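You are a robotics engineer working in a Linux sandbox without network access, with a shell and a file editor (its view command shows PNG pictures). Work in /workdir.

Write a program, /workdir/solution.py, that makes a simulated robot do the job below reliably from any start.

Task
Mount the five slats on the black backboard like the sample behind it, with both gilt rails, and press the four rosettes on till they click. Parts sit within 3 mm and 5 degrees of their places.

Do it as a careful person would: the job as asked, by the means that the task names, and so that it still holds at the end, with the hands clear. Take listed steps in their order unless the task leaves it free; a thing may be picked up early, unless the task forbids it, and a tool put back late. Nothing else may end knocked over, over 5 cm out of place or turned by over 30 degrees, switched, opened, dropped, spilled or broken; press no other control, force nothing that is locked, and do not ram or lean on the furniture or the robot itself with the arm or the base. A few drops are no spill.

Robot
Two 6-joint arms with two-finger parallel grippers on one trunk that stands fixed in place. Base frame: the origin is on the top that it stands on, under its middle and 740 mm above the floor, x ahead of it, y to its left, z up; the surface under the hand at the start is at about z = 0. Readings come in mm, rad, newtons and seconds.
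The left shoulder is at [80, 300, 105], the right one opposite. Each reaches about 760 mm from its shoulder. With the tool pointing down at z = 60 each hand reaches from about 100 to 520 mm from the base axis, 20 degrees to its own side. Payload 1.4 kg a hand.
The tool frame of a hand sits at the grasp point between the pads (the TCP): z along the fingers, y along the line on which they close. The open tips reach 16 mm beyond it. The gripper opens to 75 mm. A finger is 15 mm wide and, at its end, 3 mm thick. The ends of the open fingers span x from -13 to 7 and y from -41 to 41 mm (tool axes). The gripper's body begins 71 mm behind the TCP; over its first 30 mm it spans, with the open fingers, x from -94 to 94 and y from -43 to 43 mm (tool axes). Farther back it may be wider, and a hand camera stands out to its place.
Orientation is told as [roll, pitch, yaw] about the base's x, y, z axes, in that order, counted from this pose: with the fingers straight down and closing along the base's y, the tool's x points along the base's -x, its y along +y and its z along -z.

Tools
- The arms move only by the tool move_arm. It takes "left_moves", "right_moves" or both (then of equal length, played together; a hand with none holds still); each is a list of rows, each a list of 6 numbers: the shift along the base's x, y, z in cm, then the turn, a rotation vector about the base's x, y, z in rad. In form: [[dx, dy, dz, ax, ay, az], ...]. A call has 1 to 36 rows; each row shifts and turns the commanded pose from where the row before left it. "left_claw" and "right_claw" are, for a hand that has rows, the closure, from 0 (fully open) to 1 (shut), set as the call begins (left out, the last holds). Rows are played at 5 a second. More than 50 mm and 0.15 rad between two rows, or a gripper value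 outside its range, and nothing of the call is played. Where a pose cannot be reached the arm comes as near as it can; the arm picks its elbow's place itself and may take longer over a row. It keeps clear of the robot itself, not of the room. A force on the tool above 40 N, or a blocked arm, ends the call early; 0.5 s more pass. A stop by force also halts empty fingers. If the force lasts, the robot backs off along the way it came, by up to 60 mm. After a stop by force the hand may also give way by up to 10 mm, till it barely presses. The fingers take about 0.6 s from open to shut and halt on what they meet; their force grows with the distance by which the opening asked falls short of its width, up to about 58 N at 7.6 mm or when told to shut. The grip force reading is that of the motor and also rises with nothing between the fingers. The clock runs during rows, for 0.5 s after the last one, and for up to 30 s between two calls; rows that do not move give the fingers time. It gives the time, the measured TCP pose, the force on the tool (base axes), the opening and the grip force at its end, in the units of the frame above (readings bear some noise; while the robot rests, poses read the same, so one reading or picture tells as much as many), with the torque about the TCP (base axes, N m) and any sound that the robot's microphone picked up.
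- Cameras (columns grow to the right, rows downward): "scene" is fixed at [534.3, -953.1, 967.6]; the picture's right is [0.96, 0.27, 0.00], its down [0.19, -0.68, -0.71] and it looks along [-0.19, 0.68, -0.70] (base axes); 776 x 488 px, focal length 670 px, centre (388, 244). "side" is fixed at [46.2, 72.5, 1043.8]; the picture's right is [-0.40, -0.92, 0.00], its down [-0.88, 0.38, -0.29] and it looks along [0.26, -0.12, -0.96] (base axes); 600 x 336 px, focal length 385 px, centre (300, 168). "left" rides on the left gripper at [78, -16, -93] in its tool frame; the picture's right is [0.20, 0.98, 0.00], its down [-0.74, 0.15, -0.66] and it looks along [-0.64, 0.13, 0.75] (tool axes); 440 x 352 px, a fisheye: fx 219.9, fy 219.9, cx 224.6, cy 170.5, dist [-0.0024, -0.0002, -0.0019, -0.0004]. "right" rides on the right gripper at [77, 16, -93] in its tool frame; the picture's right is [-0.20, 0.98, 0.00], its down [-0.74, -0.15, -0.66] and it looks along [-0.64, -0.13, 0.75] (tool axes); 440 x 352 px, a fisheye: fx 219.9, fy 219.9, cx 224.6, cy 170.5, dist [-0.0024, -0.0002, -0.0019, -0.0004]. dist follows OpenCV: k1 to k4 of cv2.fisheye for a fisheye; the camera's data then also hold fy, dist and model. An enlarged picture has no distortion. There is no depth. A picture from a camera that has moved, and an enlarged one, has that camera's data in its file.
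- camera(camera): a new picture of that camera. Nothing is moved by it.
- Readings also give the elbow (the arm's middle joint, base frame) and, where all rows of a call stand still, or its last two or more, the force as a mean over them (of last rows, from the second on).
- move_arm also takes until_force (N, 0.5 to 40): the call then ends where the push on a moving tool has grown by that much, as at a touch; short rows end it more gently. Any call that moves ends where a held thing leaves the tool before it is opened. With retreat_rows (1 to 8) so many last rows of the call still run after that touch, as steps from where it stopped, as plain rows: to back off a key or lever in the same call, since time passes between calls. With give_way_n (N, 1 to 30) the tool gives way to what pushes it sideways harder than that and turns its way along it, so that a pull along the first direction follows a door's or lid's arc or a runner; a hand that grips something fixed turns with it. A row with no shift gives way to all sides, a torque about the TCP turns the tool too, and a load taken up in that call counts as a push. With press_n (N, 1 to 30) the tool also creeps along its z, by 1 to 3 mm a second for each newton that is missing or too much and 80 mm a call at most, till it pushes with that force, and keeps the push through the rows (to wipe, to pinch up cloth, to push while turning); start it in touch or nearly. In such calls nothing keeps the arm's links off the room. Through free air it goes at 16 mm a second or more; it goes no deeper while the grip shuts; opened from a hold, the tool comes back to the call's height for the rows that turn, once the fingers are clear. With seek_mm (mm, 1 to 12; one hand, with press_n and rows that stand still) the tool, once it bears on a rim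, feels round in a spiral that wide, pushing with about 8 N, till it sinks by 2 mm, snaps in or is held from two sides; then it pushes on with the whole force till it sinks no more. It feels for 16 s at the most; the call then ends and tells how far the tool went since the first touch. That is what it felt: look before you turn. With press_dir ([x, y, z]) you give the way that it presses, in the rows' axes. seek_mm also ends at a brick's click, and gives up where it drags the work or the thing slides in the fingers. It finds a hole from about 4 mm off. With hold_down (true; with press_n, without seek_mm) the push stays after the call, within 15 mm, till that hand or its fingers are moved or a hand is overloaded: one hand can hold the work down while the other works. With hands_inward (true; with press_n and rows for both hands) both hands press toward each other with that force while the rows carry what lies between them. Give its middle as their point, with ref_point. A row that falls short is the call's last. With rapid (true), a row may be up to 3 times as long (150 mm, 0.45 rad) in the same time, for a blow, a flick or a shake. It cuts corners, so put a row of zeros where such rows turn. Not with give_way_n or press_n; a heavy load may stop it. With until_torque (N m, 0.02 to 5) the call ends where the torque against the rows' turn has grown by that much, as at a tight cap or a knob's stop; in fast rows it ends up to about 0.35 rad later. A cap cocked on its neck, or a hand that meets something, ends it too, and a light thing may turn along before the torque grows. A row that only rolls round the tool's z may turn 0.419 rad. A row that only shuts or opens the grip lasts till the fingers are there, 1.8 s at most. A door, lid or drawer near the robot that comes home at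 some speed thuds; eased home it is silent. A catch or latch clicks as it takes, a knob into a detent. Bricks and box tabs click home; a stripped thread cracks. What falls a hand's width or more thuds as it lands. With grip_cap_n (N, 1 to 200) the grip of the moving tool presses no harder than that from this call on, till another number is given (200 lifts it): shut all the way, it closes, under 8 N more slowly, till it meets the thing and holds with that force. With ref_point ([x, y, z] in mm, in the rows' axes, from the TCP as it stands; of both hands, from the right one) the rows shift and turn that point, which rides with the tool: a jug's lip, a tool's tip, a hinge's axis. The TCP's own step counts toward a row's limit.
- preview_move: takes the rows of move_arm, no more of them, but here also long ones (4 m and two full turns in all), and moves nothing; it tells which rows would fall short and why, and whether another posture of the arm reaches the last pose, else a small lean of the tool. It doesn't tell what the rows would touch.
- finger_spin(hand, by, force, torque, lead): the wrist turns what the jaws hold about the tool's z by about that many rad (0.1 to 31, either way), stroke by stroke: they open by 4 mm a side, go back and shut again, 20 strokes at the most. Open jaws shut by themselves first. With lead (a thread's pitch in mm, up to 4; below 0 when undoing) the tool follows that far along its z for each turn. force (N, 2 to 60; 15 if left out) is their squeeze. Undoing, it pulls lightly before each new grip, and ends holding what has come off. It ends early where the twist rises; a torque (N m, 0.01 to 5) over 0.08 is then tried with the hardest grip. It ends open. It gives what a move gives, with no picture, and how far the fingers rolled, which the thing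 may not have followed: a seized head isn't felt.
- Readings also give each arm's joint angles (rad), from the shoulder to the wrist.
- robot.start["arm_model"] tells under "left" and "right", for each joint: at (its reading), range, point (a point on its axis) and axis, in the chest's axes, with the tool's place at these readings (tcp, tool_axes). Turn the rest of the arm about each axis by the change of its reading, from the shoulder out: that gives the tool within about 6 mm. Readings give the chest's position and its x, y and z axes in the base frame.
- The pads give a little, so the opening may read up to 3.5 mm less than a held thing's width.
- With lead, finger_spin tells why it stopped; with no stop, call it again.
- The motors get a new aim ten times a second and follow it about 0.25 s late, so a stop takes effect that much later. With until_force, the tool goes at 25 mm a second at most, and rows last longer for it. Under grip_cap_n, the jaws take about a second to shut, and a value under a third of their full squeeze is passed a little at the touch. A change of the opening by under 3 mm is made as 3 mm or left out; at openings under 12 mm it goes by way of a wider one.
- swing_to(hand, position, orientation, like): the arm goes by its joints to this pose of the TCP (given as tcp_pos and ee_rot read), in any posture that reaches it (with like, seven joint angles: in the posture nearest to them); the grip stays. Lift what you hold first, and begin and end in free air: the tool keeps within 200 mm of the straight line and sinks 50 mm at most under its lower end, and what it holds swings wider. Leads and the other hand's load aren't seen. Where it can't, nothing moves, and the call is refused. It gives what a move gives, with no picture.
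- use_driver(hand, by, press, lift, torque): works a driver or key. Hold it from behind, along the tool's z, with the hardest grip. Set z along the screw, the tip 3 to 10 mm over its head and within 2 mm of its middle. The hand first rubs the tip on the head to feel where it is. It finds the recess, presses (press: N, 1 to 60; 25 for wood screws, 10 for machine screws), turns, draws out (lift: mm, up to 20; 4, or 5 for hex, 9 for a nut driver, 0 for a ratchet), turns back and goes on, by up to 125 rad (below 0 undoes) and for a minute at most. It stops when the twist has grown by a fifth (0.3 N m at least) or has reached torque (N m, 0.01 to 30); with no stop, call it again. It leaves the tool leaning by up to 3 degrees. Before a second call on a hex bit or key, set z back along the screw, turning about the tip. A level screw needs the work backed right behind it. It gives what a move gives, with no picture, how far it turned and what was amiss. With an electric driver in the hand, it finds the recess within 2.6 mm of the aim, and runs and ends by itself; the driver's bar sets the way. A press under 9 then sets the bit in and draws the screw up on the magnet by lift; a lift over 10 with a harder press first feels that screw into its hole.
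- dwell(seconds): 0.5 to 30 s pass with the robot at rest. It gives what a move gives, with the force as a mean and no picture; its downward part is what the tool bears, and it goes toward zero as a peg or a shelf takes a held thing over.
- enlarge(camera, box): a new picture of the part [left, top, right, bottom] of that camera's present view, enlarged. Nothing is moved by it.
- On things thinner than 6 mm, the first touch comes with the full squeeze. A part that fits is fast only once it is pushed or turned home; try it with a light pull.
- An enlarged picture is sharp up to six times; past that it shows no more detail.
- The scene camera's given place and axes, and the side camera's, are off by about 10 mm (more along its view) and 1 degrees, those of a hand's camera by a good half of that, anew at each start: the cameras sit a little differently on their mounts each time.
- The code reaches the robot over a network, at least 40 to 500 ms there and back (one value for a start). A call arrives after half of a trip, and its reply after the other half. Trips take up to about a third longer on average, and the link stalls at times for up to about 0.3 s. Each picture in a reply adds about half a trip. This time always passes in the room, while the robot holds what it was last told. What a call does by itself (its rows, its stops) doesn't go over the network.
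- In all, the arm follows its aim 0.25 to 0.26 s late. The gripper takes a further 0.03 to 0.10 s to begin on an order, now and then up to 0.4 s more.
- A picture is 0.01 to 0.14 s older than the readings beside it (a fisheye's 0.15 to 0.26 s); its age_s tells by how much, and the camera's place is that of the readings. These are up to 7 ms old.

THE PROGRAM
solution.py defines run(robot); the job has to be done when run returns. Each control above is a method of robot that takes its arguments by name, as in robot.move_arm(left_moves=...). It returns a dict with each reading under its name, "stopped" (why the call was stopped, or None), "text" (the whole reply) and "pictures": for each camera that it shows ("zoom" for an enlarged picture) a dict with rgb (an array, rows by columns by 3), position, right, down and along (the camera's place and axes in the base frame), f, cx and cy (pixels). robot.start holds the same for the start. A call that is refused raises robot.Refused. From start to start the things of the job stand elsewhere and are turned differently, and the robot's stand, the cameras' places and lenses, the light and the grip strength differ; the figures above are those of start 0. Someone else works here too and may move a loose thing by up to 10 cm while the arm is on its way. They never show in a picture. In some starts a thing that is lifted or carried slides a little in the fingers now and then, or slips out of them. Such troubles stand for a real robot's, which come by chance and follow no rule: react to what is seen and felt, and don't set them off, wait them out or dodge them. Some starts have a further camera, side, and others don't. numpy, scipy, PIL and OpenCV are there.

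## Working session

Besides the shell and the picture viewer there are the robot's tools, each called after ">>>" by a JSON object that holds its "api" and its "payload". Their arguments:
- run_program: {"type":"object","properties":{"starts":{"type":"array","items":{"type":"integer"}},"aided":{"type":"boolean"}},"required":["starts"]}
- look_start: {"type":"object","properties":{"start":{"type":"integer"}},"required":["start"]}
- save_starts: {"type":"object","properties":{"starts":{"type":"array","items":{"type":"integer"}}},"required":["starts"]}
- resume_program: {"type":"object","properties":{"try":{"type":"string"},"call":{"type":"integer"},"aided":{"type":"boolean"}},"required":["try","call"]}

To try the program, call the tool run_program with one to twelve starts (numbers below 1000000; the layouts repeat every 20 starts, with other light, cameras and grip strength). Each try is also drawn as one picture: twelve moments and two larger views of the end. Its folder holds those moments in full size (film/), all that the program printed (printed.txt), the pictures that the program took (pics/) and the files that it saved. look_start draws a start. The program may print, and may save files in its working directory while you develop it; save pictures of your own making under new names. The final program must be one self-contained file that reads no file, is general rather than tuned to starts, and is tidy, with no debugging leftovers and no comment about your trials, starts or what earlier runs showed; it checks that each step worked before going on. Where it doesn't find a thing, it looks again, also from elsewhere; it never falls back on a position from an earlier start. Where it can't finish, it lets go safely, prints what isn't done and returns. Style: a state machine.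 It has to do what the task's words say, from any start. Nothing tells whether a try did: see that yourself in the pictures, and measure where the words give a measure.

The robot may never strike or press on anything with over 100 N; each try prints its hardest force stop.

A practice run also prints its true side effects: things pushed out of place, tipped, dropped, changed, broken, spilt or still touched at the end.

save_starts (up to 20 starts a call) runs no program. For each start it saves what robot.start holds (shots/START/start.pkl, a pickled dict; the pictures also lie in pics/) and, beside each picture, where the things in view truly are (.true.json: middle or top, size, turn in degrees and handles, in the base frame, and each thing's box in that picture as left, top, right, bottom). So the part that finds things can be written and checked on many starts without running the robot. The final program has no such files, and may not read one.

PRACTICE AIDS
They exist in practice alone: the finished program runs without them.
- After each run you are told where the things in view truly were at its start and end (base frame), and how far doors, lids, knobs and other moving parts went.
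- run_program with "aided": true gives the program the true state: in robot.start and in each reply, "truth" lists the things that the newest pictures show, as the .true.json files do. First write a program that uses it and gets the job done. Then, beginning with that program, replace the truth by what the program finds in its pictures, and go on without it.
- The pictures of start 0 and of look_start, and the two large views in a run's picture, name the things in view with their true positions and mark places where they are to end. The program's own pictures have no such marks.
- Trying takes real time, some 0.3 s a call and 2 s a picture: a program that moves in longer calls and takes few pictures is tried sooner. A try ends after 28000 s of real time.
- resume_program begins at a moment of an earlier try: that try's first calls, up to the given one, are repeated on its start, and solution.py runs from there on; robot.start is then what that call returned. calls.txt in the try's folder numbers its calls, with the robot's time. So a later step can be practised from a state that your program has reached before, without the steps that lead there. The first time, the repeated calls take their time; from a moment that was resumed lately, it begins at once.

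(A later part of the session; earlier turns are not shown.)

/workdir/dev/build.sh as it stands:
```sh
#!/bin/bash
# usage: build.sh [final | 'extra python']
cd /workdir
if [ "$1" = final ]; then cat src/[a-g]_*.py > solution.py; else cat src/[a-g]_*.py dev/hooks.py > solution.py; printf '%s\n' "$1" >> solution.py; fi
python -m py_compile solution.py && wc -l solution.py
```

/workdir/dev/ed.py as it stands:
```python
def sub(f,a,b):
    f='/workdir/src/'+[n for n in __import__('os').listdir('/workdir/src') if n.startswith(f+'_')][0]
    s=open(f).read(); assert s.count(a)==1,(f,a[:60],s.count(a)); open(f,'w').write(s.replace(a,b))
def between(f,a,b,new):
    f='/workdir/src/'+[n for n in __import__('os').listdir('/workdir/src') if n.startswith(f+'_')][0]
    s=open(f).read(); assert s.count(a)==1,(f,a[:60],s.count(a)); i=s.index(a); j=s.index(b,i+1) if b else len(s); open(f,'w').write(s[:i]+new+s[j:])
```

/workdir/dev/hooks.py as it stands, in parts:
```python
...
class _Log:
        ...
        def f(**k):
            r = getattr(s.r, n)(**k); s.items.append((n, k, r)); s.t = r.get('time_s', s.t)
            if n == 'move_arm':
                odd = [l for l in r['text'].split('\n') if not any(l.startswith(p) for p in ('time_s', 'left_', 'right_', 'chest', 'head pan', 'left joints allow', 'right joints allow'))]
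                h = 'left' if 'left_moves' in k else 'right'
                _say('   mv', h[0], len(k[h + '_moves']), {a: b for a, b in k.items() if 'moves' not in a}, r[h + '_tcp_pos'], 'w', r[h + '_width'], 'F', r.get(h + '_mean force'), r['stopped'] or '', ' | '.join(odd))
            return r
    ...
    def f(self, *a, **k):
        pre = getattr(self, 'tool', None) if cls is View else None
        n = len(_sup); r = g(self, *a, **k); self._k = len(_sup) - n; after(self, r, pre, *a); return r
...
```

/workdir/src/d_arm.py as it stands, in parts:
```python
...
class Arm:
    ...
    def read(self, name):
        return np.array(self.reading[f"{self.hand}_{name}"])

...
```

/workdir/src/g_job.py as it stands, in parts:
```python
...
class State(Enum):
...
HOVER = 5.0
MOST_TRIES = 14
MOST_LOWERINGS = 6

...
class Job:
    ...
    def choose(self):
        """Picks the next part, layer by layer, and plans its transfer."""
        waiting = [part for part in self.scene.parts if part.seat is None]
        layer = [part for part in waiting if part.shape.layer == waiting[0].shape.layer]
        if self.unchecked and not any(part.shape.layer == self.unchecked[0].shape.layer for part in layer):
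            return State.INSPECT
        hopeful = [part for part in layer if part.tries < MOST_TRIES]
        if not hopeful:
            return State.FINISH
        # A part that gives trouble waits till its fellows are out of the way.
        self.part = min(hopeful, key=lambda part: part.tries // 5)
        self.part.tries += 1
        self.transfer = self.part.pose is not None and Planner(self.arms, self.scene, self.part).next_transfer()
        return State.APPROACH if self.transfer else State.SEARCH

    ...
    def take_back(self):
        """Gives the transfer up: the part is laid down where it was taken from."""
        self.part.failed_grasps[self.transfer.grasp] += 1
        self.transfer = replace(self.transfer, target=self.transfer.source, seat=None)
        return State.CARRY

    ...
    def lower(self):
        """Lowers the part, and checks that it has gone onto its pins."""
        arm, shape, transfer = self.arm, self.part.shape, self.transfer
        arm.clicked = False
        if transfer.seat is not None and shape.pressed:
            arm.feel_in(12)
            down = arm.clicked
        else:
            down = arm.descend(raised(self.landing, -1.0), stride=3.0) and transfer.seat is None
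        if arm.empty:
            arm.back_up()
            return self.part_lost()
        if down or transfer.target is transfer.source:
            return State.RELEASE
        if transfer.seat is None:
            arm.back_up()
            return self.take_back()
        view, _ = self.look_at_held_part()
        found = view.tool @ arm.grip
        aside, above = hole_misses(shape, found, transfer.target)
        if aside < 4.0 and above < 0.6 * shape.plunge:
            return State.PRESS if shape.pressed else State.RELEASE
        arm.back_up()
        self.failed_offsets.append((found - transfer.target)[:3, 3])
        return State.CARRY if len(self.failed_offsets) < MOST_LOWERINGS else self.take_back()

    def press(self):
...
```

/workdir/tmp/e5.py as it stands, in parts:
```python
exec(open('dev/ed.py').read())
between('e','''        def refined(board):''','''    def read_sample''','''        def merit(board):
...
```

View /workdir/tmp/o.png

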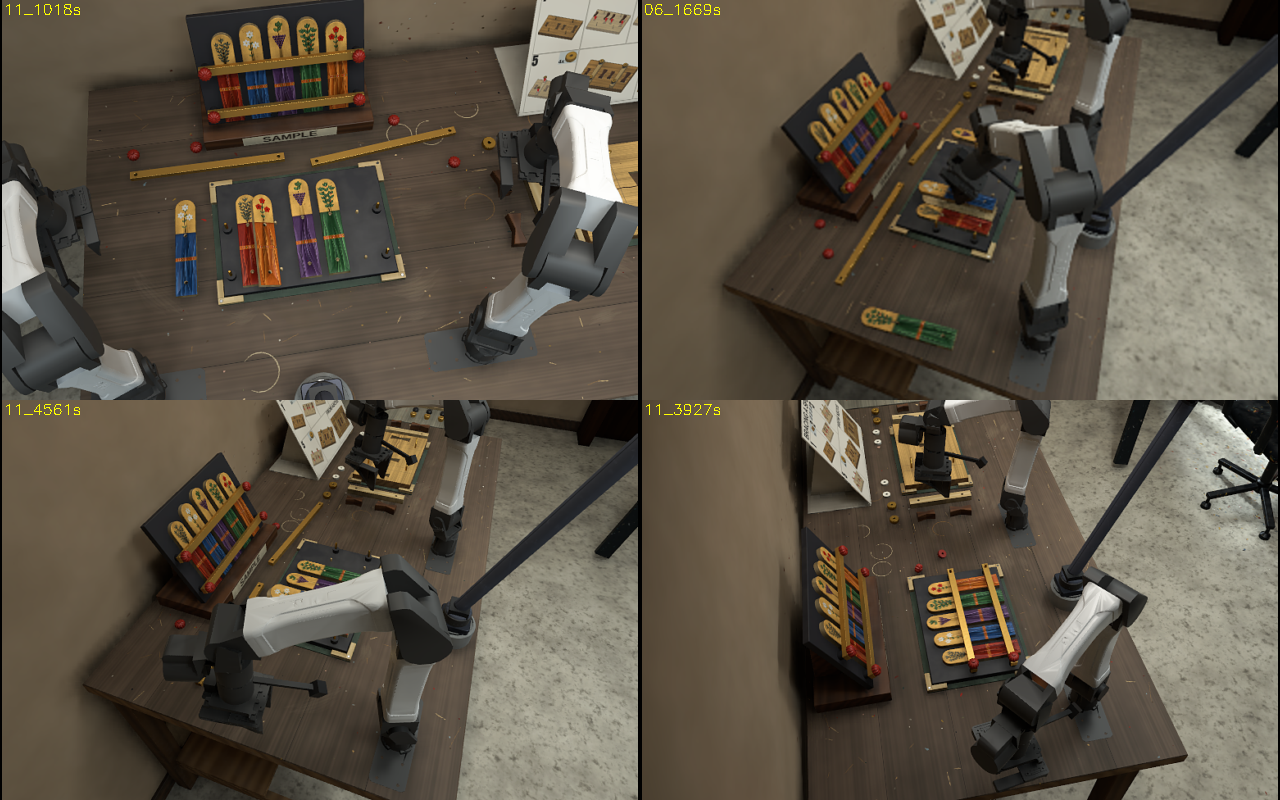

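```bash
cd /workdir; for d in runs/0*_start*; do [ -f $d/trace.txt ] || continue; awk -v d=$d '/ CARRY /{p=$4" "$5; n=0} /  mv /{n++} /left the tool/{s=$0; sub(/\{[^}]*\}/,"",s); print d, p, "mv#"n, substr(s,1,130)}' $d/trace.txt; done | sed -E 's/ +/ /g' | cut -c6-190; ls -d runs/0*_start* | wc -l; for d in runs/02[0-8]_start*; do [ -f $d/trace.txt ] && awk -v d=$d '/ CARRY /{p=$4" "$5; c=1} / (RELEASE|SEARCH|CHOOSE) /{c=0} /DROP/{c=0} c&&/  mv /{for(i=1;i<=NF;i++) if($i=="w" && $(i+1)<4) {print d,p,$1; c=0}}' $d/trace.txt; done
```

```text
021_start230 gilt rail mv#2 [245 546s] mv l 36 [348.2, 163.4, 88.1] w 0.0 F None stopped in row 30 (left hand): the held thing left the tool; the commande
022_start230 green slat mv#1 [139 347s] mv l 6 [281.4, 473.1, 85.4] w 0.0 F [1.15, 0.0, -1.13] stopped in row 6 (left hand): the held thing left the tool; 
022_start453 red slat mv#1 [81 218s] mv l 6 [305.4, 0.8, 84.3] w 0.0 F [0.01, -0.53, -1.62] stopped in row 6 (left hand): the held thing left the tool; t
025_start646 orange slat mv#1 [102 280s] mv r 7 [309.0, -32.4, 88.0] w 0.0 F [0.95, 1.06, -0.82] stopped in row 7 (right hand): the held thing left the tool
025_start709 purple slat mv#1 [164 482s] mv r 8 [310.2, -148.5, 81.4] w 0.0 F [0.35, -0.16, -2.18] stopped in row 8 (right hand): the held thing left the to
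028_start861 green slat mv#1 [175 485s] mv l 7 [254.2, 416.6, 84.1] w 0.0 F [-0.41, -1.38, -2.22] stopped in row 7 (left hand): the held thing left the too
68
runs/021_start230 gilt rail [245
runs/022_start230 green slat [139
runs/022_start453 red slat [81
runs/025_start646 orange slat [102
runs/025_start709 purple slat [164
runs/028_start861 green slat [175
```

```bash
cd /workdir; python - <<'E'
exec(open('dev/ed.py').read())
sub('g','''        return State.CARRY if len(self.failed_offsets) < MOST_LOWERINGS else self.take_back()
''','''        if len(self.failed_offsets) < MOST_LOWERINGS:
            return State.CARRY
        self.part.tries += TRIES_IN_A_ROW - 1
        return self.take_back()
''')
sub('g','part.tries // 5)','part.tries // TRIES_IN_A_ROW)')
sub('g','''MOST_TRIES = 14
''','''TRIES_IN_A_ROW = 5
MOST_TRIES = 15
''')
E
dev/build.sh ""; rm -rf tmp/src_v029; cp -r src tmp/src_v029; du -sh runs; df -h /workdir | tail -1
```

```text
1919 solution.py
14G	runs
/dev/vda        252G   19G   63G  23% /
```

>>> {"api": "run_program", "payload": {"starts": [1000,1021,1042,1063,1084,1105,1126,1147,1168,1189]}}

```text
start 1000: the program ran to its end; ended at 905 s after 356 calls; force stops 0; side effects: none; picture: runs/029_start1000/film.png
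truly, at the start (base frame, mm): small red slat middle [317.0, -336.0, 6.0], turned -104.0 degrees; small blue slat middle [337.0, 212.0, 6.0], turned -89.0 degrees; small purple slat middle [267.0, -232.0, 6.0], turned -91.0 degrees; small green slat middle [233.0, 364.0, 6.0], turned -82.0 degrees; small orange slat middle [333.0, 279.0, 6.0], turned -88.0 degrees; gilt rail middle [501.0, 207.0, 6.0], turned -90.0 degrees; gilt rail middle [487.0, -235.0, 6.0], turned -89.0 degrees; red rosette middle [458.0, 292.0, 9.0], turned 106.0 degrees; red rosette middle [567.0, 257.0, 9.0], turned 118.0 degrees; red rosette middle [600.0, -219.0, 9.0], turned 73.0 degrees; red rosette middle [537.0, -351.0, 9.0], turned 88.0 degrees; medium butterfly key middle [369.0, -427.0, 11.0], turned -86.0 degrees; brass thumb nut middle [464.0, -428.0, 8.0], turned 90.0 degrees; large butterfly key middle [264.0, -427.0, 11.0], turned -95.0 degrees; brass thumb nut middle [464.0, -491.0, 8.0], turned 90.0 degrees; pale batten middle [314.0, -493.0, 9.0], turned -89.0 degrees
truly, at the end (base frame, mm): small red slat middle [317.0, 97.0, 26.0], turned -90.0 degrees; small blue slat middle [322.0, 42.0, 26.0], turned -90.0 degrees; small purple slat middle [327.0, -11.0, 26.0], turned -90.0 degrees; small green slat middle [323.0, -66.0, 26.0], turned -90.0 degrees; small orange slat middle [317.0, -120.0, 26.0], turned -90.0 degrees; gilt rail middle [250.0, -12.0, 38.0], turned -90.0 degrees; gilt rail middle [344.0, -12.0, 38.0], turned -90.0 degrees; red rosette middle [249.0, 136.0, 53.0], turned 165.0 degrees; red rosette middle [344.0, 136.0, 53.0], turned 113.0 degrees; red rosette middle [249.0, -160.0, 53.0], turned 75.0 degrees; red rosette middle [344.0, -160.0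, 53.0], turned 88.0 degrees; large butterfly key middle [264.0, -427.0, 11.0], turned -95.0 degrees; medium butterfly key middle [369.0, -427.0, 11.0], turned -86.0 degrees; pale batten middle [314.0, -493.0, 9.0], turned -89.0 degrees; brass thumb nut middle [464.0, -428.0, 8.0], turned 90.0 degrees; brass thumb nut middle [464.0, -491.0, 8.0], turned 90.0 degrees

start 1021: the program ran to its end; ended at 1010 s after 366 calls; force stops 0; side effects: none; picture: runs/029_start1021/film.png
truly, at the start (base frame, mm): small red slat middle [325.0, -271.0, 6.0], turned -85.0 degrees; small blue slat middle [237.0, 253.0, 6.0], turned -88.0 degrees; small purple slat middle [263.0, -180.0, 6.0], turned -98.0 degrees; small green slat middle [265.0, 415.0, 6.0], turned -94.0 degrees; small orange slat middle [282.0, 325.0, 6.0], turned -95.0 degrees; gilt rail middle [428.0, 224.0, 6.0], turned -90.0 degrees; gilt rail middle [447.0, -140.0, 6.0], turned -90.0 degrees; red rosette middle [553.0, 230.0, 9.0], turned 64.0 degrees; red rosette middle [480.0, 280.0, 9.0], turned 122.0 degrees; red rosette middle [572.0, -179.0, 9.0], turned 116.0 degrees; red rosette middle [545.0, -234.0, 9.0], turned 108.0 degrees; brass thumb nut middle [414.0, -378.0, 8.0], turned 90.0 degrees; medium butterfly key middle [319.0, -377.0, 11.0], turned -86.0 degrees; brass thumb nut middle [414.0, -441.0, 8.0], turned 90.0 degrees; pale batten middle [264.0, -443.0, 9.0], turned -89.0 degrees; large butterfly key middle [214.0, -377.0, 11.0], turned -95.0 degrees
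truly, at the end (base frame, mm): small red slat middle [267.0, 146.0, 26.0], turned -90.0 degrees; small blue slat middle [273.0, 93.0, 26.0], turned -90.0 degrees; small purple slat middle [277.0, 38.0, 26.0], turned -90.0 degrees; small green slat middle [273.0, -16.0, 26.0], turned -90.0 degrees; small orange slat middle [267.0, -70.0, 26.0], turned -89.0 degrees; gilt rail middle [200.0, 38.0, 38.0], turned -90.0 degrees; gilt rail middle [294.0, 38.0, 38.0], turned -90.0 degrees; red rosette middle [199.0, 186.0, 53.0], turned 65.0 degrees; red rosette middle [294.0, 186.0, 53.0], turned 46.0 degrees; red rosette middle [199.0, -110.0, 53.0], turned 115.0 degrees; red rosette middle [294.0, -110.0, 53.0], turned 107.0 degrees; large butterfly key middle [214.0, -377.0, 11.0], turned -95.0 degrees; medium butterfly key middle [319.0, -377.0, 11.0], turned -86.0 degrees; pale batten middle [264.0, -443.0, 9.0], turned -89.0 degrees; brass thumb nut middle [414.0, -378.0, 8.0], turned 90.0 degrees; brass thumb nut middle [414.0, -441.0, 8.0], turned 90.0 degrees

start 1042: the program ran to its end; ended at 986 s after 384 calls; force stops 0; side effects: none; picture: runs/029_start1042/film.png
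truly, at the start (base frame, mm): small red slat middle [266.0, -260.0, 6.0], turned -93.0 degrees; small blue slat middle [240.0, 266.0, 6.0], turned -87.0 degrees; small purple slat middle [280.0, -191.0, 6.0], turned -87.0 degrees; small green slat middle [220.0, 432.0, 6.0], turned -89.0 degrees; small orange slat middle [311.0, 354.0, 6.0], turned -97.0 degrees; gilt rail middle [450.0, 219.0, 6.0], turned -85.0 degrees; gilt rail middle [432.0, -144.0, 6.0], turned -91.0 degrees; red rosette middle [594.0, 230.0, 9.0], turned -112.0 degrees; red rosette middle [526.0, 299.0, 9.0], turned -44.0 degrees; red rosette middle [573.0, -181.0, 9.0], turned 107.0 degrees; red rosette middle [528.0, -230.0, 9.0], turned 79.0 degrees; brass thumb nut middle [414.0, -378.0, 8.0], turned 90.0 degrees; medium butterfly key middle [319.0, -377.0, 11.0], turned -86.0 degrees; brass thumb nut middle [414.0, -441.0, 8.0], turned 90.0 degrees; pale batten middle [264.0, -443.0, 9.0], turned -89.0 degrees; large butterfly key middle [214.0, -377.0, 11.0], turned -95.0 degrees
truly, at the end (base frame, mm): small red slat middle [267.0, 147.0, 26.0], turned -90.0 degrees; small blue slat middle [273.0, 92.0, 26.0], turned -90.0 degrees; small purple slat middle [277.0, 38.0, 26.0], turned -90.0 degrees; small green slat middle [272.0, -16.0, 26.0], turned -90.0 degrees; small orange slat middle [267.0, -70.0, 26.0], turned -90.0 degrees; gilt rail middle [199.0, 39.0, 38.0], turned -90.0 degrees; gilt rail middle [294.0, 38.0, 38.0], turned -90.0 degrees; red rosette middle [294.0, 186.0, 53.0], turned -109.0 degrees; red rosette middle [199.0, -110.0, 53.0], turned -149.0 degrees; red rosette middle [199.0, 186.0, 53.0], turned -180.0 degrees; red rosette middle [294.0, -110.0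, 53.0], turned 154.0 degrees; large butterfly key middle [214.0, -377.0, 11.0], turned -95.0 degrees; medium butterfly key middle [319.0, -377.0, 11.0], turned -86.0 degrees; pale batten middle [264.0, -443.0, 9.0], turned -89.0 degrees; brass thumb nut middle [414.0, -378.0, 8.0], turned 90.0 degrees; brass thumb nut middle [414.0, -441.0, 8.0], turned 90.0 degrees

start 1063: the program ran to its end; ended at 1101 s after 446 calls; force stops 0; side effects: none; picture: runs/029_start1063/film.png
truly, at the start (base frame, mm): small red slat middle [285.0, -323.0, 6.0], turned -93.0 degrees; small blue slat middle [327.0, 220.0, 6.0], turned -92.0 degrees; small purple slat middle [278.0, -237.0, 6.0], turned -92.0 degrees; small green slat middle [392.0, 365.0, 6.0], turned 90.0 degrees; small orange slat middle [278.0, 284.0, 6.0], turned -90.0 degrees; gilt rail middle [498.0, 166.0, 6.0], turned -90.0 degrees; gilt rail middle [491.0, -206.0, 6.0], turned -84.0 degrees; red rosette middle [549.0, 189.0, 9.0], turned 26.0 degrees; red rosette middle [549.0, 320.0, 9.0], turned -129.0 degrees; red rosette middle [554.0, -241.0, 9.0], turned 98.0 degrees; red rosette middle [434.0, -346.0, 9.0], turned 87.0 degrees; medium butterfly key middle [369.0, -427.0, 11.0], turned -86.0 degrees; brass thumb nut middle [464.0, -428.0, 8.0], turned 90.0 degrees; large butterfly key middle [264.0, -427.0, 11.0], turned -95.0 degrees; brass thumb nut middle [464.0, -491.0, 8.0], turned 90.0 degrees; pale batten middle [314.0, -493.0, 9.0], turned -89.0 degrees
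truly, at the end (base frame, mm): small red slat middle [317.0, 96.0, 26.0], turned -90.0 degrees; small blue slat middle [323.0, 42.0, 26.0], turned -90.0 degrees; small purple slat middle [327.0, -13.0, 26.0], turned -90.0 degrees; small green slat middle [323.0, -67.0, 26.0], turned -90.0 degrees; small orange slat middle [318.0, -120.0, 26.0], turned -90.0 degrees; gilt rail middle [345.0, -13.0, 38.0], turned -90.0 degrees; gilt rail middle [249.0, -13.0, 38.0], turned -90.0 degrees; red rosette middle [344.0, 136.0, 53.0], turned -4.0 degrees; red rosette middle [249.0, -160.0, 53.0], turned 167.0 degrees; red rosette middle [249.0, 136.0, 53.0], turned 161.0 degrees; red rosette middle [344.0, -160.0, 53.0], turned 87.0 degrees; large butterfly key middle [264.0, -427.0, 11.0], turned -95.0 degrees; medium butterfly key middle [369.0, -427.0, 11.0], turned -86.0 degrees; pale batten middle [314.0, -493.0, 9.0], turned -89.0 degrees; brass thumb nut middle [464.0, -428.0, 8.0], turned 90.0 degrees; brass thumb nut middle [464.0, -491.0, 8.0], turned 90.0 degrees

start 1084: the program ran to its end; ended at 1252 s after 498 calls; force stops 0; side effects: none; picture: runs/029_start1084/film.png
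truly, at the start (base frame, mm): small red slat middle [335.0, -380.0, 6.0], turned -94.0 degrees; small blue slat middle [252.0, 145.0, 6.0], turned -94.0 degrees; small purple slat middle [352.0, -280.0, 6.0], turned -91.0 degrees; small green slat middle [263.0, 307.0, 6.0], turned -95.0 degrees; small orange slat middle [222.0, 225.0, 6.0], turned -87.0 degrees; gilt rail middle [477.0, 125.0, 6.0], turned -90.0 degrees; gilt rail middle [484.0, -248.0, 6.0], turned -90.0 degrees; red rosette middle [603.0, 154.0, 9.0], turned -62.0 degrees; red rosette middle [615.0, 210.0, 9.0], turned 115.0 degrees; red rosette middle [557.0, -279.0, 9.0], turned 91.0 degrees; red rosette middle [614.0, -261.0, 9.0], turned 121.0 degrees; medium butterfly key middle [369.0, -477.0, 11.0], turned -86.0 degrees; brass thumb nut middle [464.0, -478.0, 8.0], turned 90.0 degrees; large butterfly key middle [264.0, -477.0, 11.0], turned -95.0 degrees; black backboard middle [329.0, -62.0, 29.0], turned -90.0 degrees; brass thumb nut middle [464.0, -541.0, 8.0], turned 90.0 degrees
truly, at the end (base frame, mm): small red slat middle [316.0, 46.0, 26.0], turned -90.0 degrees; small blue slat middle [322.0, -8.0, 26.0], turned -90.0 degrees; small purple slat middle [326.0, -62.0, 26.0], turned -90.0 degrees; small green slat middle [322.0, -116.0, 26.0], turned -89.0 degrees; small orange slat middle [316.0, -170.0, 26.0], turned -90.0 degrees; gilt rail middle [249.0, -62.0, 38.0], turned -90.0 degrees; gilt rail middle [344.0, -62.0, 38.0], turned -90.0 degrees; red rosette middle [344.0, -210.0, 53.0], turned -91.0 degrees; red rosette middle [343.0, 86.0, 53.0], turned 82.0 degrees; red rosette middle [248.0, 86.0, 53.0], turned 151.0 degrees; red rosette middle [249.0, -210.0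, 53.0], turned -47.0 degrees; large butterfly key middle [264.0, -477.0, 11.0], turned -95.0 degrees; medium butterfly key middle [369.0, -477.0, 11.0], turned -86.0 degrees; pale batten middle [314.0, -543.0, 9.0], turned -89.0 degrees; brass thumb nut middle [464.0, -478.0, 8.0], turned 90.0 degrees; brass thumb nut middle [464.0, -541.0, 8.0], turned 90.0 degrees

start 1105: the program ran to its end; ended at 1192 s after 500 calls; force stops 0; side effects: none; picture: runs/029_start1105/film.png
truly, at the start (base frame, mm): small red slat middle [260.0, -332.0, 6.0], turned -101.0 degrees; small blue slat middle [316.0, 217.0, 6.0], turned -91.0 degrees; small purple slat middle [340.0, -231.0, 6.0], turned -93.0 degrees; small green slat middle [311.0, 373.0, 6.0], turned -86.0 degrees; small orange slat middle [342.0, 295.0, 6.0], turned -93.0 degrees; gilt rail middle [494.0, 176.0, 6.0], turned -90.0 degrees; gilt rail middle [486.0, -223.0, 6.0], turned -96.0 degrees; red rosette middle [557.0, 274.0, 9.0], turned 112.0 degrees; red rosette middle [559.0, -223.0, 9.0], turned 119.0 degrees; red rosette middle [632.0, -232.0, 9.0], turned 161.0 degrees; medium butterfly key middle [369.0, -427.0, 11.0], turned -86.0 degrees; brass thumb nut middle [464.0, -428.0, 8.0], turned 90.0 degrees; large butterfly key middle [264.0, -427.0, 11.0], turned -95.0 degrees; brass thumb nut middle [464.0, -491.0, 8.0], turned 90.0 degrees; pale batten middle [314.0, -493.0, 9.0], turned -89.0 degrees; thick white washer middle [474.0, -553.0, 4.0], turned 90.0 degrees
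truly, at the end (base frame, mm): small red slat middle [317.0, 95.0, 26.0], turned -90.0 degrees; small blue slat middle [323.0, 41.0, 26.0], turned -90.0 degrees; small purple slat middle [328.0, -12.0, 26.0], turned -90.0 degrees; small green slat middle [323.0, -66.0, 26.0], turned -90.0 degrees; small orange slat middle [317.0, -120.0, 26.0], turned -90.0 degrees; gilt rail middle [344.0, -13.0, 38.0], turned -90.0 degrees; gilt rail middle [250.0, -13.0, 38.0], turned -90.0 degrees; red rosette middle [344.0, 135.0, 53.0], turned 111.0 degrees; red rosette middle [250.0, -161.0, 53.0], turned 32.0 degrees; red rosette middle [345.0, -161.0, 53.0], turned 104.0 degrees; red rosette middle [249.0, 135.0, 53.0], turned -122.0 degrees; large butterfly key middle [264.0, -427.0, 11.0], turned -95.0 degrees; medium butterfly key middle [369.0, -427.0, 11.0], turned -86.0 degrees; pale batten middle [314.0, -493.0, 9.0], turned -89.0 degrees; brass thumb nut middle [464.0, -428.0, 8.0], turned 90.0 degrees; brass thumb nut middle [464.0, -491.0, 8.0], turned 90.0 degrees

start 1126: the program ran to its end; ended at 1250 s after 444 calls; force stops 0; side effects: none; picture: runs/029_start1126/film.png
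truly, at the start (base frame, mm): small red slat middle [283.0, -384.0, 6.0], turned -90.0 degrees; small blue slat middle [290.0, 159.0, 6.0], turned -92.0 degrees; small purple slat middle [270.0, -286.0, 6.0], turned -86.0 degrees; small green slat middle [310.0, 317.0, 6.0], turned -89.0 degrees; small orange slat middle [320.0, 246.0, 6.0], turned -90.0 degrees; gilt rail middle [475.0, 158.0, 6.0], turned -88.0 degrees; gilt rail middle [486.0, -230.0, 6.0], turned -88.0 degrees; red rosette middle [553.0, 195.0, 9.0], turned 36.0 degrees; red rosette middle [552.0, 258.0, 9.0], turned -27.0 degrees; red rosette middle [576.0, -274.0, 9.0], turned 80.0 degrees; red rosette middle [441.0, -293.0, 9.0], turned 111.0 degrees; medium butterfly key middle [369.0, -477.0, 11.0], turned -86.0 degrees; brass thumb nut middle [464.0, -478.0, 8.0], turned 90.0 degrees; large butterfly key middle [264.0, -477.0, 11.0], turned -95.0 degrees; black backboard middle [329.0, -62.0, 29.0], turned -90.0 degrees; brass thumb nut middle [464.0, -541.0, 8.0], turned 90.0 degrees
truly, at the end (base frame, mm): small red slat middle [316.0, 46.0, 26.0], turned -90.0 degrees; small blue slat middle [323.0, -8.0, 26.0], turned -90.0 degrees; small purple slat middle [327.0, -62.0, 26.0], turned -90.0 degrees; small green slat middle [323.0, -116.0, 26.0], turned -89.0 degrees; small orange slat middle [317.0, -171.0, 26.0], turned -90.0 degrees; gilt rail middle [249.0, -62.0, 38.0], turned -90.0 degrees; gilt rail middle [344.0, -62.0, 38.0], turned -90.0 degrees; red rosette middle [344.0, 86.0, 53.0], turned 43.0 degrees; red rosette middle [249.0, 86.0, 53.0], turned -21.0 degrees; red rosette middle [249.0, -210.0, 53.0], turned 77.0 degrees; red rosette middle [344.0, -210.0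, 53.0], turned 108.0 degrees; large butterfly key middle [264.0, -477.0, 11.0], turned -95.0 degrees; medium butterfly key middle [369.0, -477.0, 11.0], turned -86.0 degrees; pale batten middle [314.0, -543.0, 9.0], turned -89.0 degrees; brass thumb nut middle [464.0, -478.0, 8.0], turned 90.0 degrees; brass thumb nut middle [464.0, -541.0, 8.0], turned 90.0 degrees

start 1147: the program ran to its end; ended at 1516 s after 645 calls; force stops 0; side effects: none; picture: runs/029_start1147/film.png
truly, at the start (base frame, mm): small red slat middle [272.0, -250.0, 6.0], turned -77.0 degrees; small blue slat middle [330.0, 312.0, 6.0], turned -99.0 degrees; small purple slat middle [263.0, -139.0, 6.0], turned -81.0 degrees; small green slat middle [310.0, 452.0, 6.0], turned -93.0 degrees; small orange slat middle [312.0, 388.0, 6.0], turned -92.0 degrees; gilt rail middle [512.0, 253.0, 6.0], turned -91.0 degrees; gilt rail middle [484.0, -95.0, 6.0], turned -93.0 degrees; red rosette middle [599.0, 321.0, 9.0], turned 94.0 degrees; red rosette middle [657.0, 289.0, 9.0], turned 83.0 degrees; red rosette middle [608.0, -143.0, 9.0], turned -37.0 degrees; red rosette middle [535.0, -174.0, 9.0], turned 74.0 degrees; medium butterfly key middle [369.0, -327.0, 11.0], turned -86.0 degrees; brass thumb nut middle [464.0, -328.0, 8.0], turned 90.0 degrees; brass thumb nut middle [464.0, -391.0, 8.0], turned 90.0 degrees; pale batten middle [314.0, -393.0, 9.0], turned -89.0 degrees; large butterfly key middle [264.0, -327.0, 11.0], turned -95.0 degrees
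truly, at the end (base frame, mm): small red slat middle [316.0, 196.0, 26.0], turned -90.0 degrees; small blue slat middle [323.0, 142.0, 26.0], turned -89.0 degrees; small purple slat middle [327.0, 88.0, 26.0], turned -90.0 degrees; small green slat middle [323.0, 34.0, 26.0], turned -90.0 degrees; small orange slat middle [318.0, -20.0, 26.0], turned -90.0 degrees; gilt rail middle [345.0, 88.0, 38.0], turned -90.0 degrees; gilt rail middle [250.0, 88.0, 38.0], turned -90.0 degrees; red rosette middle [344.0, -60.0, 53.0], turned 49.0 degrees; red rosette middle [249.0, 236.0, 53.0], turned 76.0 degrees; red rosette middle [344.0, 236.0, 53.0], turned 109.0 degrees; red rosette middle [249.0, -60.0, 53.0], turned -76.0 degrees; large butterfly key middle [264.0, -327.0, 11.0], turned -95.0 degrees; medium butterfly key middle [369.0, -327.0, 11.0], turned -86.0 degrees; pale batten middle [314.0, -393.0, 9.0], turned -89.0 degrees; brass thumb nut middle [464.0, -328.0, 8.0], turned 90.0 degrees; brass thumb nut middle [464.0, -391.0, 8.0], turned 90.0 degrees

start 1168: the program ran to its end; ended at 1020 s after 388 calls; force stops 0; side effects: none; picture: runs/029_start1168/film.png
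truly, at the start (base frame, mm): small red slat middle [287.0, -383.0, 6.0], turned -73.0 degrees; small blue slat middle [313.0, 176.0, 6.0], turned -91.0 degrees; small purple slat middle [287.0, -284.0, 6.0], turned -91.0 degrees; small green slat middle [323.0, 314.0, 6.0], turned -87.0 degrees; small orange slat middle [238.0, 238.0, 6.0], turned -89.0 degrees; gilt rail middle [493.0, 151.0, 6.0], turned -85.0 degrees; gilt rail middle [497.0, -245.0, 6.0], turned -90.0 degrees; red rosette middle [590.0, 132.0, 9.0], turned 106.0 degrees; red rosette middle [576.0, 184.0, 9.0], turned -3.0 degrees; red rosette middle [440.0, -356.0, 9.0], turned 102.0 degrees; red rosette middle [585.0, -354.0, 9.0], turned -29.0 degrees; medium butterfly key middle [369.0, -477.0, 11.0], turned -86.0 degrees; brass thumb nut middle [464.0, -478.0, 8.0], turned 90.0 degrees; large butterfly key middle [264.0, -477.0, 11.0], turned -95.0 degrees; black backboard middle [329.0, -62.0, 29.0], turned -90.0 degrees; brass thumb nut middle [464.0, -541.0, 8.0], turned 90.0 degrees
truly, at the end (base frame, mm): small red slat middle [317.0, 46.0, 26.0], turned -90.0 degrees; small blue slat middle [323.0, -8.0, 26.0], turned -90.0 degrees; small purple slat middle [327.0, -62.0, 26.0], turned -90.0 degrees; small green slat middle [323.0, -116.0, 26.0], turned -90.0 degrees; small orange slat middle [318.0, -170.0, 26.0], turned -90.0 degrees; gilt rail middle [250.0, -62.0, 38.0], turned -90.0 degrees; gilt rail middle [344.0, -62.0, 38.0], turned -90.0 degrees; red rosette middle [249.0, -210.0, 53.0], turned 16.0 degrees; red rosette middle [344.0, 86.0, 53.0], turned 13.0 degrees; red rosette middle [344.0, -210.0, 53.0], turned 104.0 degrees; large butterfly key middle [264.0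, -477.0, 11.0], turned -95.0 degrees; medium butterfly key middle [369.0, -477.0, 11.0], turned -86.0 degrees; pale batten middle [314.0, -543.0, 9.0], turned -89.0 degrees; brass thumb nut middle [464.0, -478.0, 8.0], turned 90.0 degrees; brass thumb nut middle [464.0, -541.0, 8.0], turned 90.0 degrees; thick white washer middle [474.0, -603.0, 4.0], turned 90.0 degrees

start 1189: the program ran to its end; ended at 1264 s after 463 calls; force stops 1, the hardest at 41 N; side effects: none; picture: runs/029_start1189/film.png
truly, at the start (base frame, mm): small red slat middle [244.0, -192.0, 6.0], turned -84.0 degrees; small blue slat middle [262.0, 306.0, 6.0], turned -95.0 degrees; small purple slat middle [364.0, -121.0, 6.0], turned -93.0 degrees; small green slat middle [288.0, 474.0, 6.0], turned -93.0 degrees; small orange slat middle [352.0, 386.0, 6.0], turned -90.0 degrees; gilt rail middle [505.0, 292.0, 6.0], turned -88.0 degrees; gilt rail middle [495.0, -83.0, 6.0], turned -90.0 degrees; red rosette middle [618.0, 306.0, 9.0], turned -172.0 degrees; red rosette middle [551.0, 390.0, 9.0], turned 88.0 degrees; red rosette middle [621.0, -134.0, 9.0], turned 83.0 degrees; red rosette middle [589.0, -231.0, 9.0], turned 89.0 degrees; medium butterfly key middle [369.0, -327.0, 11.0], turned -86.0 degrees; brass thumb nut middle [464.0, -328.0, 8.0], turned 90.0 degrees; brass thumb nut middle [464.0, -391.0, 8.0], turned 90.0 degrees; pale batten middle [314.0, -393.0, 9.0], turned -89.0 degrees; large butterfly key middle [264.0, -327.0, 11.0], turned -95.0 degrees
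truly, at the end (base frame, mm): small red slat middle [317.0, 196.0, 26.0], turned -90.0 degrees; small blue slat middle [323.0, 142.0, 26.0], turned -90.0 degrees; small purple slat middle [326.0, 88.0, 26.0], turned -90.0 degrees; small green slat middle [323.0, 34.0, 26.0], turned -90.0 degrees; small orange slat middle [316.0, -20.0, 26.0], turned -90.0 degrees; gilt rail middle [249.0, 88.0, 38.0], turned -90.0 degrees; gilt rail middle [343.0, 88.0, 38.0], turned -90.0 degrees; red rosette middle [249.0, 236.0, 53.0], turned -171.0 degrees; red rosette middle [343.0, -60.0, 53.0], turned 27.0 degrees; red rosette middle [344.0, 236.0, 53.0], turned -134.0 degrees; red rosette middle [248.0, -60.0, 53.0], turned -16.0 degrees; large butterfly key middle [264.0, -327.0, 11.0], turned -95.0 degrees; medium butterfly key middle [369.0, -327.0, 11.0], turned -86.0 degrees; pale batten middle [314.0, -393.0, 9.0], turned -89.0 degrees; brass thumb nut middle [464.0, -328.0, 8.0], turned 90.0 degrees; brass thumb nut middle [464.0, -391.0, 8.0], turned 90.0 degrees
```

```bash
cd /workdir; cat > dev/odd.sh <<'E'
#!/bin/bash
# usage: odd.sh RUNPREFIX : the non-routine transfers of each try
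for d in /workdir/runs/$1_start*; do r=$(basename $d | sed 's/_start/_/'); echo "== $r $(cat $d/printed.txt 2>/dev/null | head -3 | tr '\n' ' ') snaps $(/workdir/dev/sum.sh $r | grep -c '<snap> Re!')"
/workdir/dev/sum.sh $r | tail -n +2 | grep -vE ': Ap G C Al[.r]{1,6} Lo(\.|<snap>)? Rer?!?$|INSPECT[.?]*$|FINISH end' | sed -E 's/( f[0-9]+){5,}/ f../g' | cut -c1-${W:-230}; done
E
chmod +x dev/odd.sh; dev/odd.sh 029
```

```text
== 029_1000  snaps 4
== 029_1021  snaps 4
158 gilt L(179,267 y-90 l-0)->(-48,0 y-90) c0.1: Apr G C Al... Lo. Re!
== 029_1042  snaps 4
132 green L(-43,396 y0 l-0)->(0,-54 y0) c3.2: Ap? SEARCH f53 f81
== 029_1063  snaps 4
135 green L(110,381 y-0 l-0)->(-128,-40 y-90)~ c0.1: Ap G C{ stopped in row 7 (left hand): the held thing left the tool; the commanded pose is now the} SEARCH f53 f71
282 rosette R(134,-335 y0 l-0)->(48,-148 y0) c0.0: Ap G C Al.... Lo. C Al... Lo<snap> Re!
352 rosette L(247,335 y0 l20)->(-48,-148 y-60) c2.0: Ap G C Al...... Lo. C Al.... Lo<snap> Re!
== 029_1084  snaps 4
277 rosette R(253,-217 y0 l20)->(-48,148 y60) c3.7: Ap G C Al... Lo. C Al.. Lo<snap> Re!
342 rosette L(111,233 y75 l0)->(48,148 y60) c0.9: Ap G C Al... Lo. C Al.. Lo<snap> Re!
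403 rosette R(173,-262 y90 l0)->(-48,-148 y-0) c0.0: Ap G C Al... Lo. C Al.... Lo<snap> Re!
== 029_1105  snaps 4
130 green L(-3,385 y6 l10)->(0,-54 y0) c4.5: Ap? SEARCH f50 f81
282 rosette L(253,288 y0 l20)->(-48,-148 y-75) c2.0: Ap G C Al... Lo. C Al.... Lo. C Al.... Lo<snap> Re!
== 029_1126  snaps 4
58 red R(-29,-324 y0 l20)->(0,108 y0) c2.2: Ap G C{ stopped in row 7 (right hand): the held thing left the tool; the commanded pose is now th} SEARCH f72
263 rosette L(253,260 y0 l20)->(48,148 y0) c2.1: Ap G C Al... Lo. C Al.... Lo. C Al..... Lo<snap> Re!
398 rosette R(113,-235 y-60 l-0)->(-48,-148 y0) c0.0: Ap G C Al... Lo. C Al.. Lo<snap> Re!
== 029_1147  snaps 4
72 red L(7,-81 y0 l20)->(0,108 y0) c2.2: Ap G C{ stopped in row 7 (left hand): the held thing left the tool; the commanded pose is now the} SEARCH f56 f79
102 orange L(1,303 y0 l20)->(0,-108 y0) c2.2: Ap
236 gilt L(219,262 y-90 l10)->(48,0 y-90) c5.2: Ap G C{ w 0.0 F None stopped in row 9 (left hand): the held thing left the tool; the commanded po} SEARCH f57 f74
252 gilt L(178,264 y-81 l-0)->(48,0 y-90) c0.1: Ap?
287 gilt NONE SEARCH f87
288 gilt L(-21,251 y0 l-0)->(48,0 y-90) c0.1: Ap G C Al? C Al.. Lo Re
320 gilt L(-25,257 y-1 l10)->(48,0 y-90) c1.1: Ap G C Al? C Al.. Lo Re
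359 gilt L(-15,256 y-1 l-0)->(48,0 y-90) c1.3: Ap G C Al... Lo. C Al..? C Al.. Lo Re
417 gilt L(-32,256 y-1 l-0)->(48,0 y-90) c1.6: Ap
422 gilt L(-51,258 y-1 l-0)->(48,0 y-90) c1.6: Ap G C Al.... Lo. C Al.... Lo. Re!
585 rosette L(346,213 y-15 l44)->(110,235 y0)~ c7.2: Ap
589 rosette L(352,205 y-30 l48)->(110,235 y-0)~ c28.5: Ap G C Al?.r.r. Lo Re
== 029_1168  snaps 4
95 orange R(7,27 y0 l20)->(0,-108 y0) c2.2: Ap G C Al.. Lo. C Al.. Lo. Re!
== 029_1189  snaps 4
72 red L(7,-80 y0 l20)->(0,108 y0) c2.2: Ap G C{ stopped in row 7 (left hand): the held thing left the tool; the commanded pose is now the} SEARCH f72
99 orange L(40,297 y0 l20)->(0,-108 y0) c2.3: Ap
301 rosette R(111,-237 y90 l0)->(-48,-148 y-30) c0.1: Ap G C Al..... Lo. Pr{ w 22.4 F None stopped in row 28 (right hand): the force on the tool passed its limit at 4} Re
```

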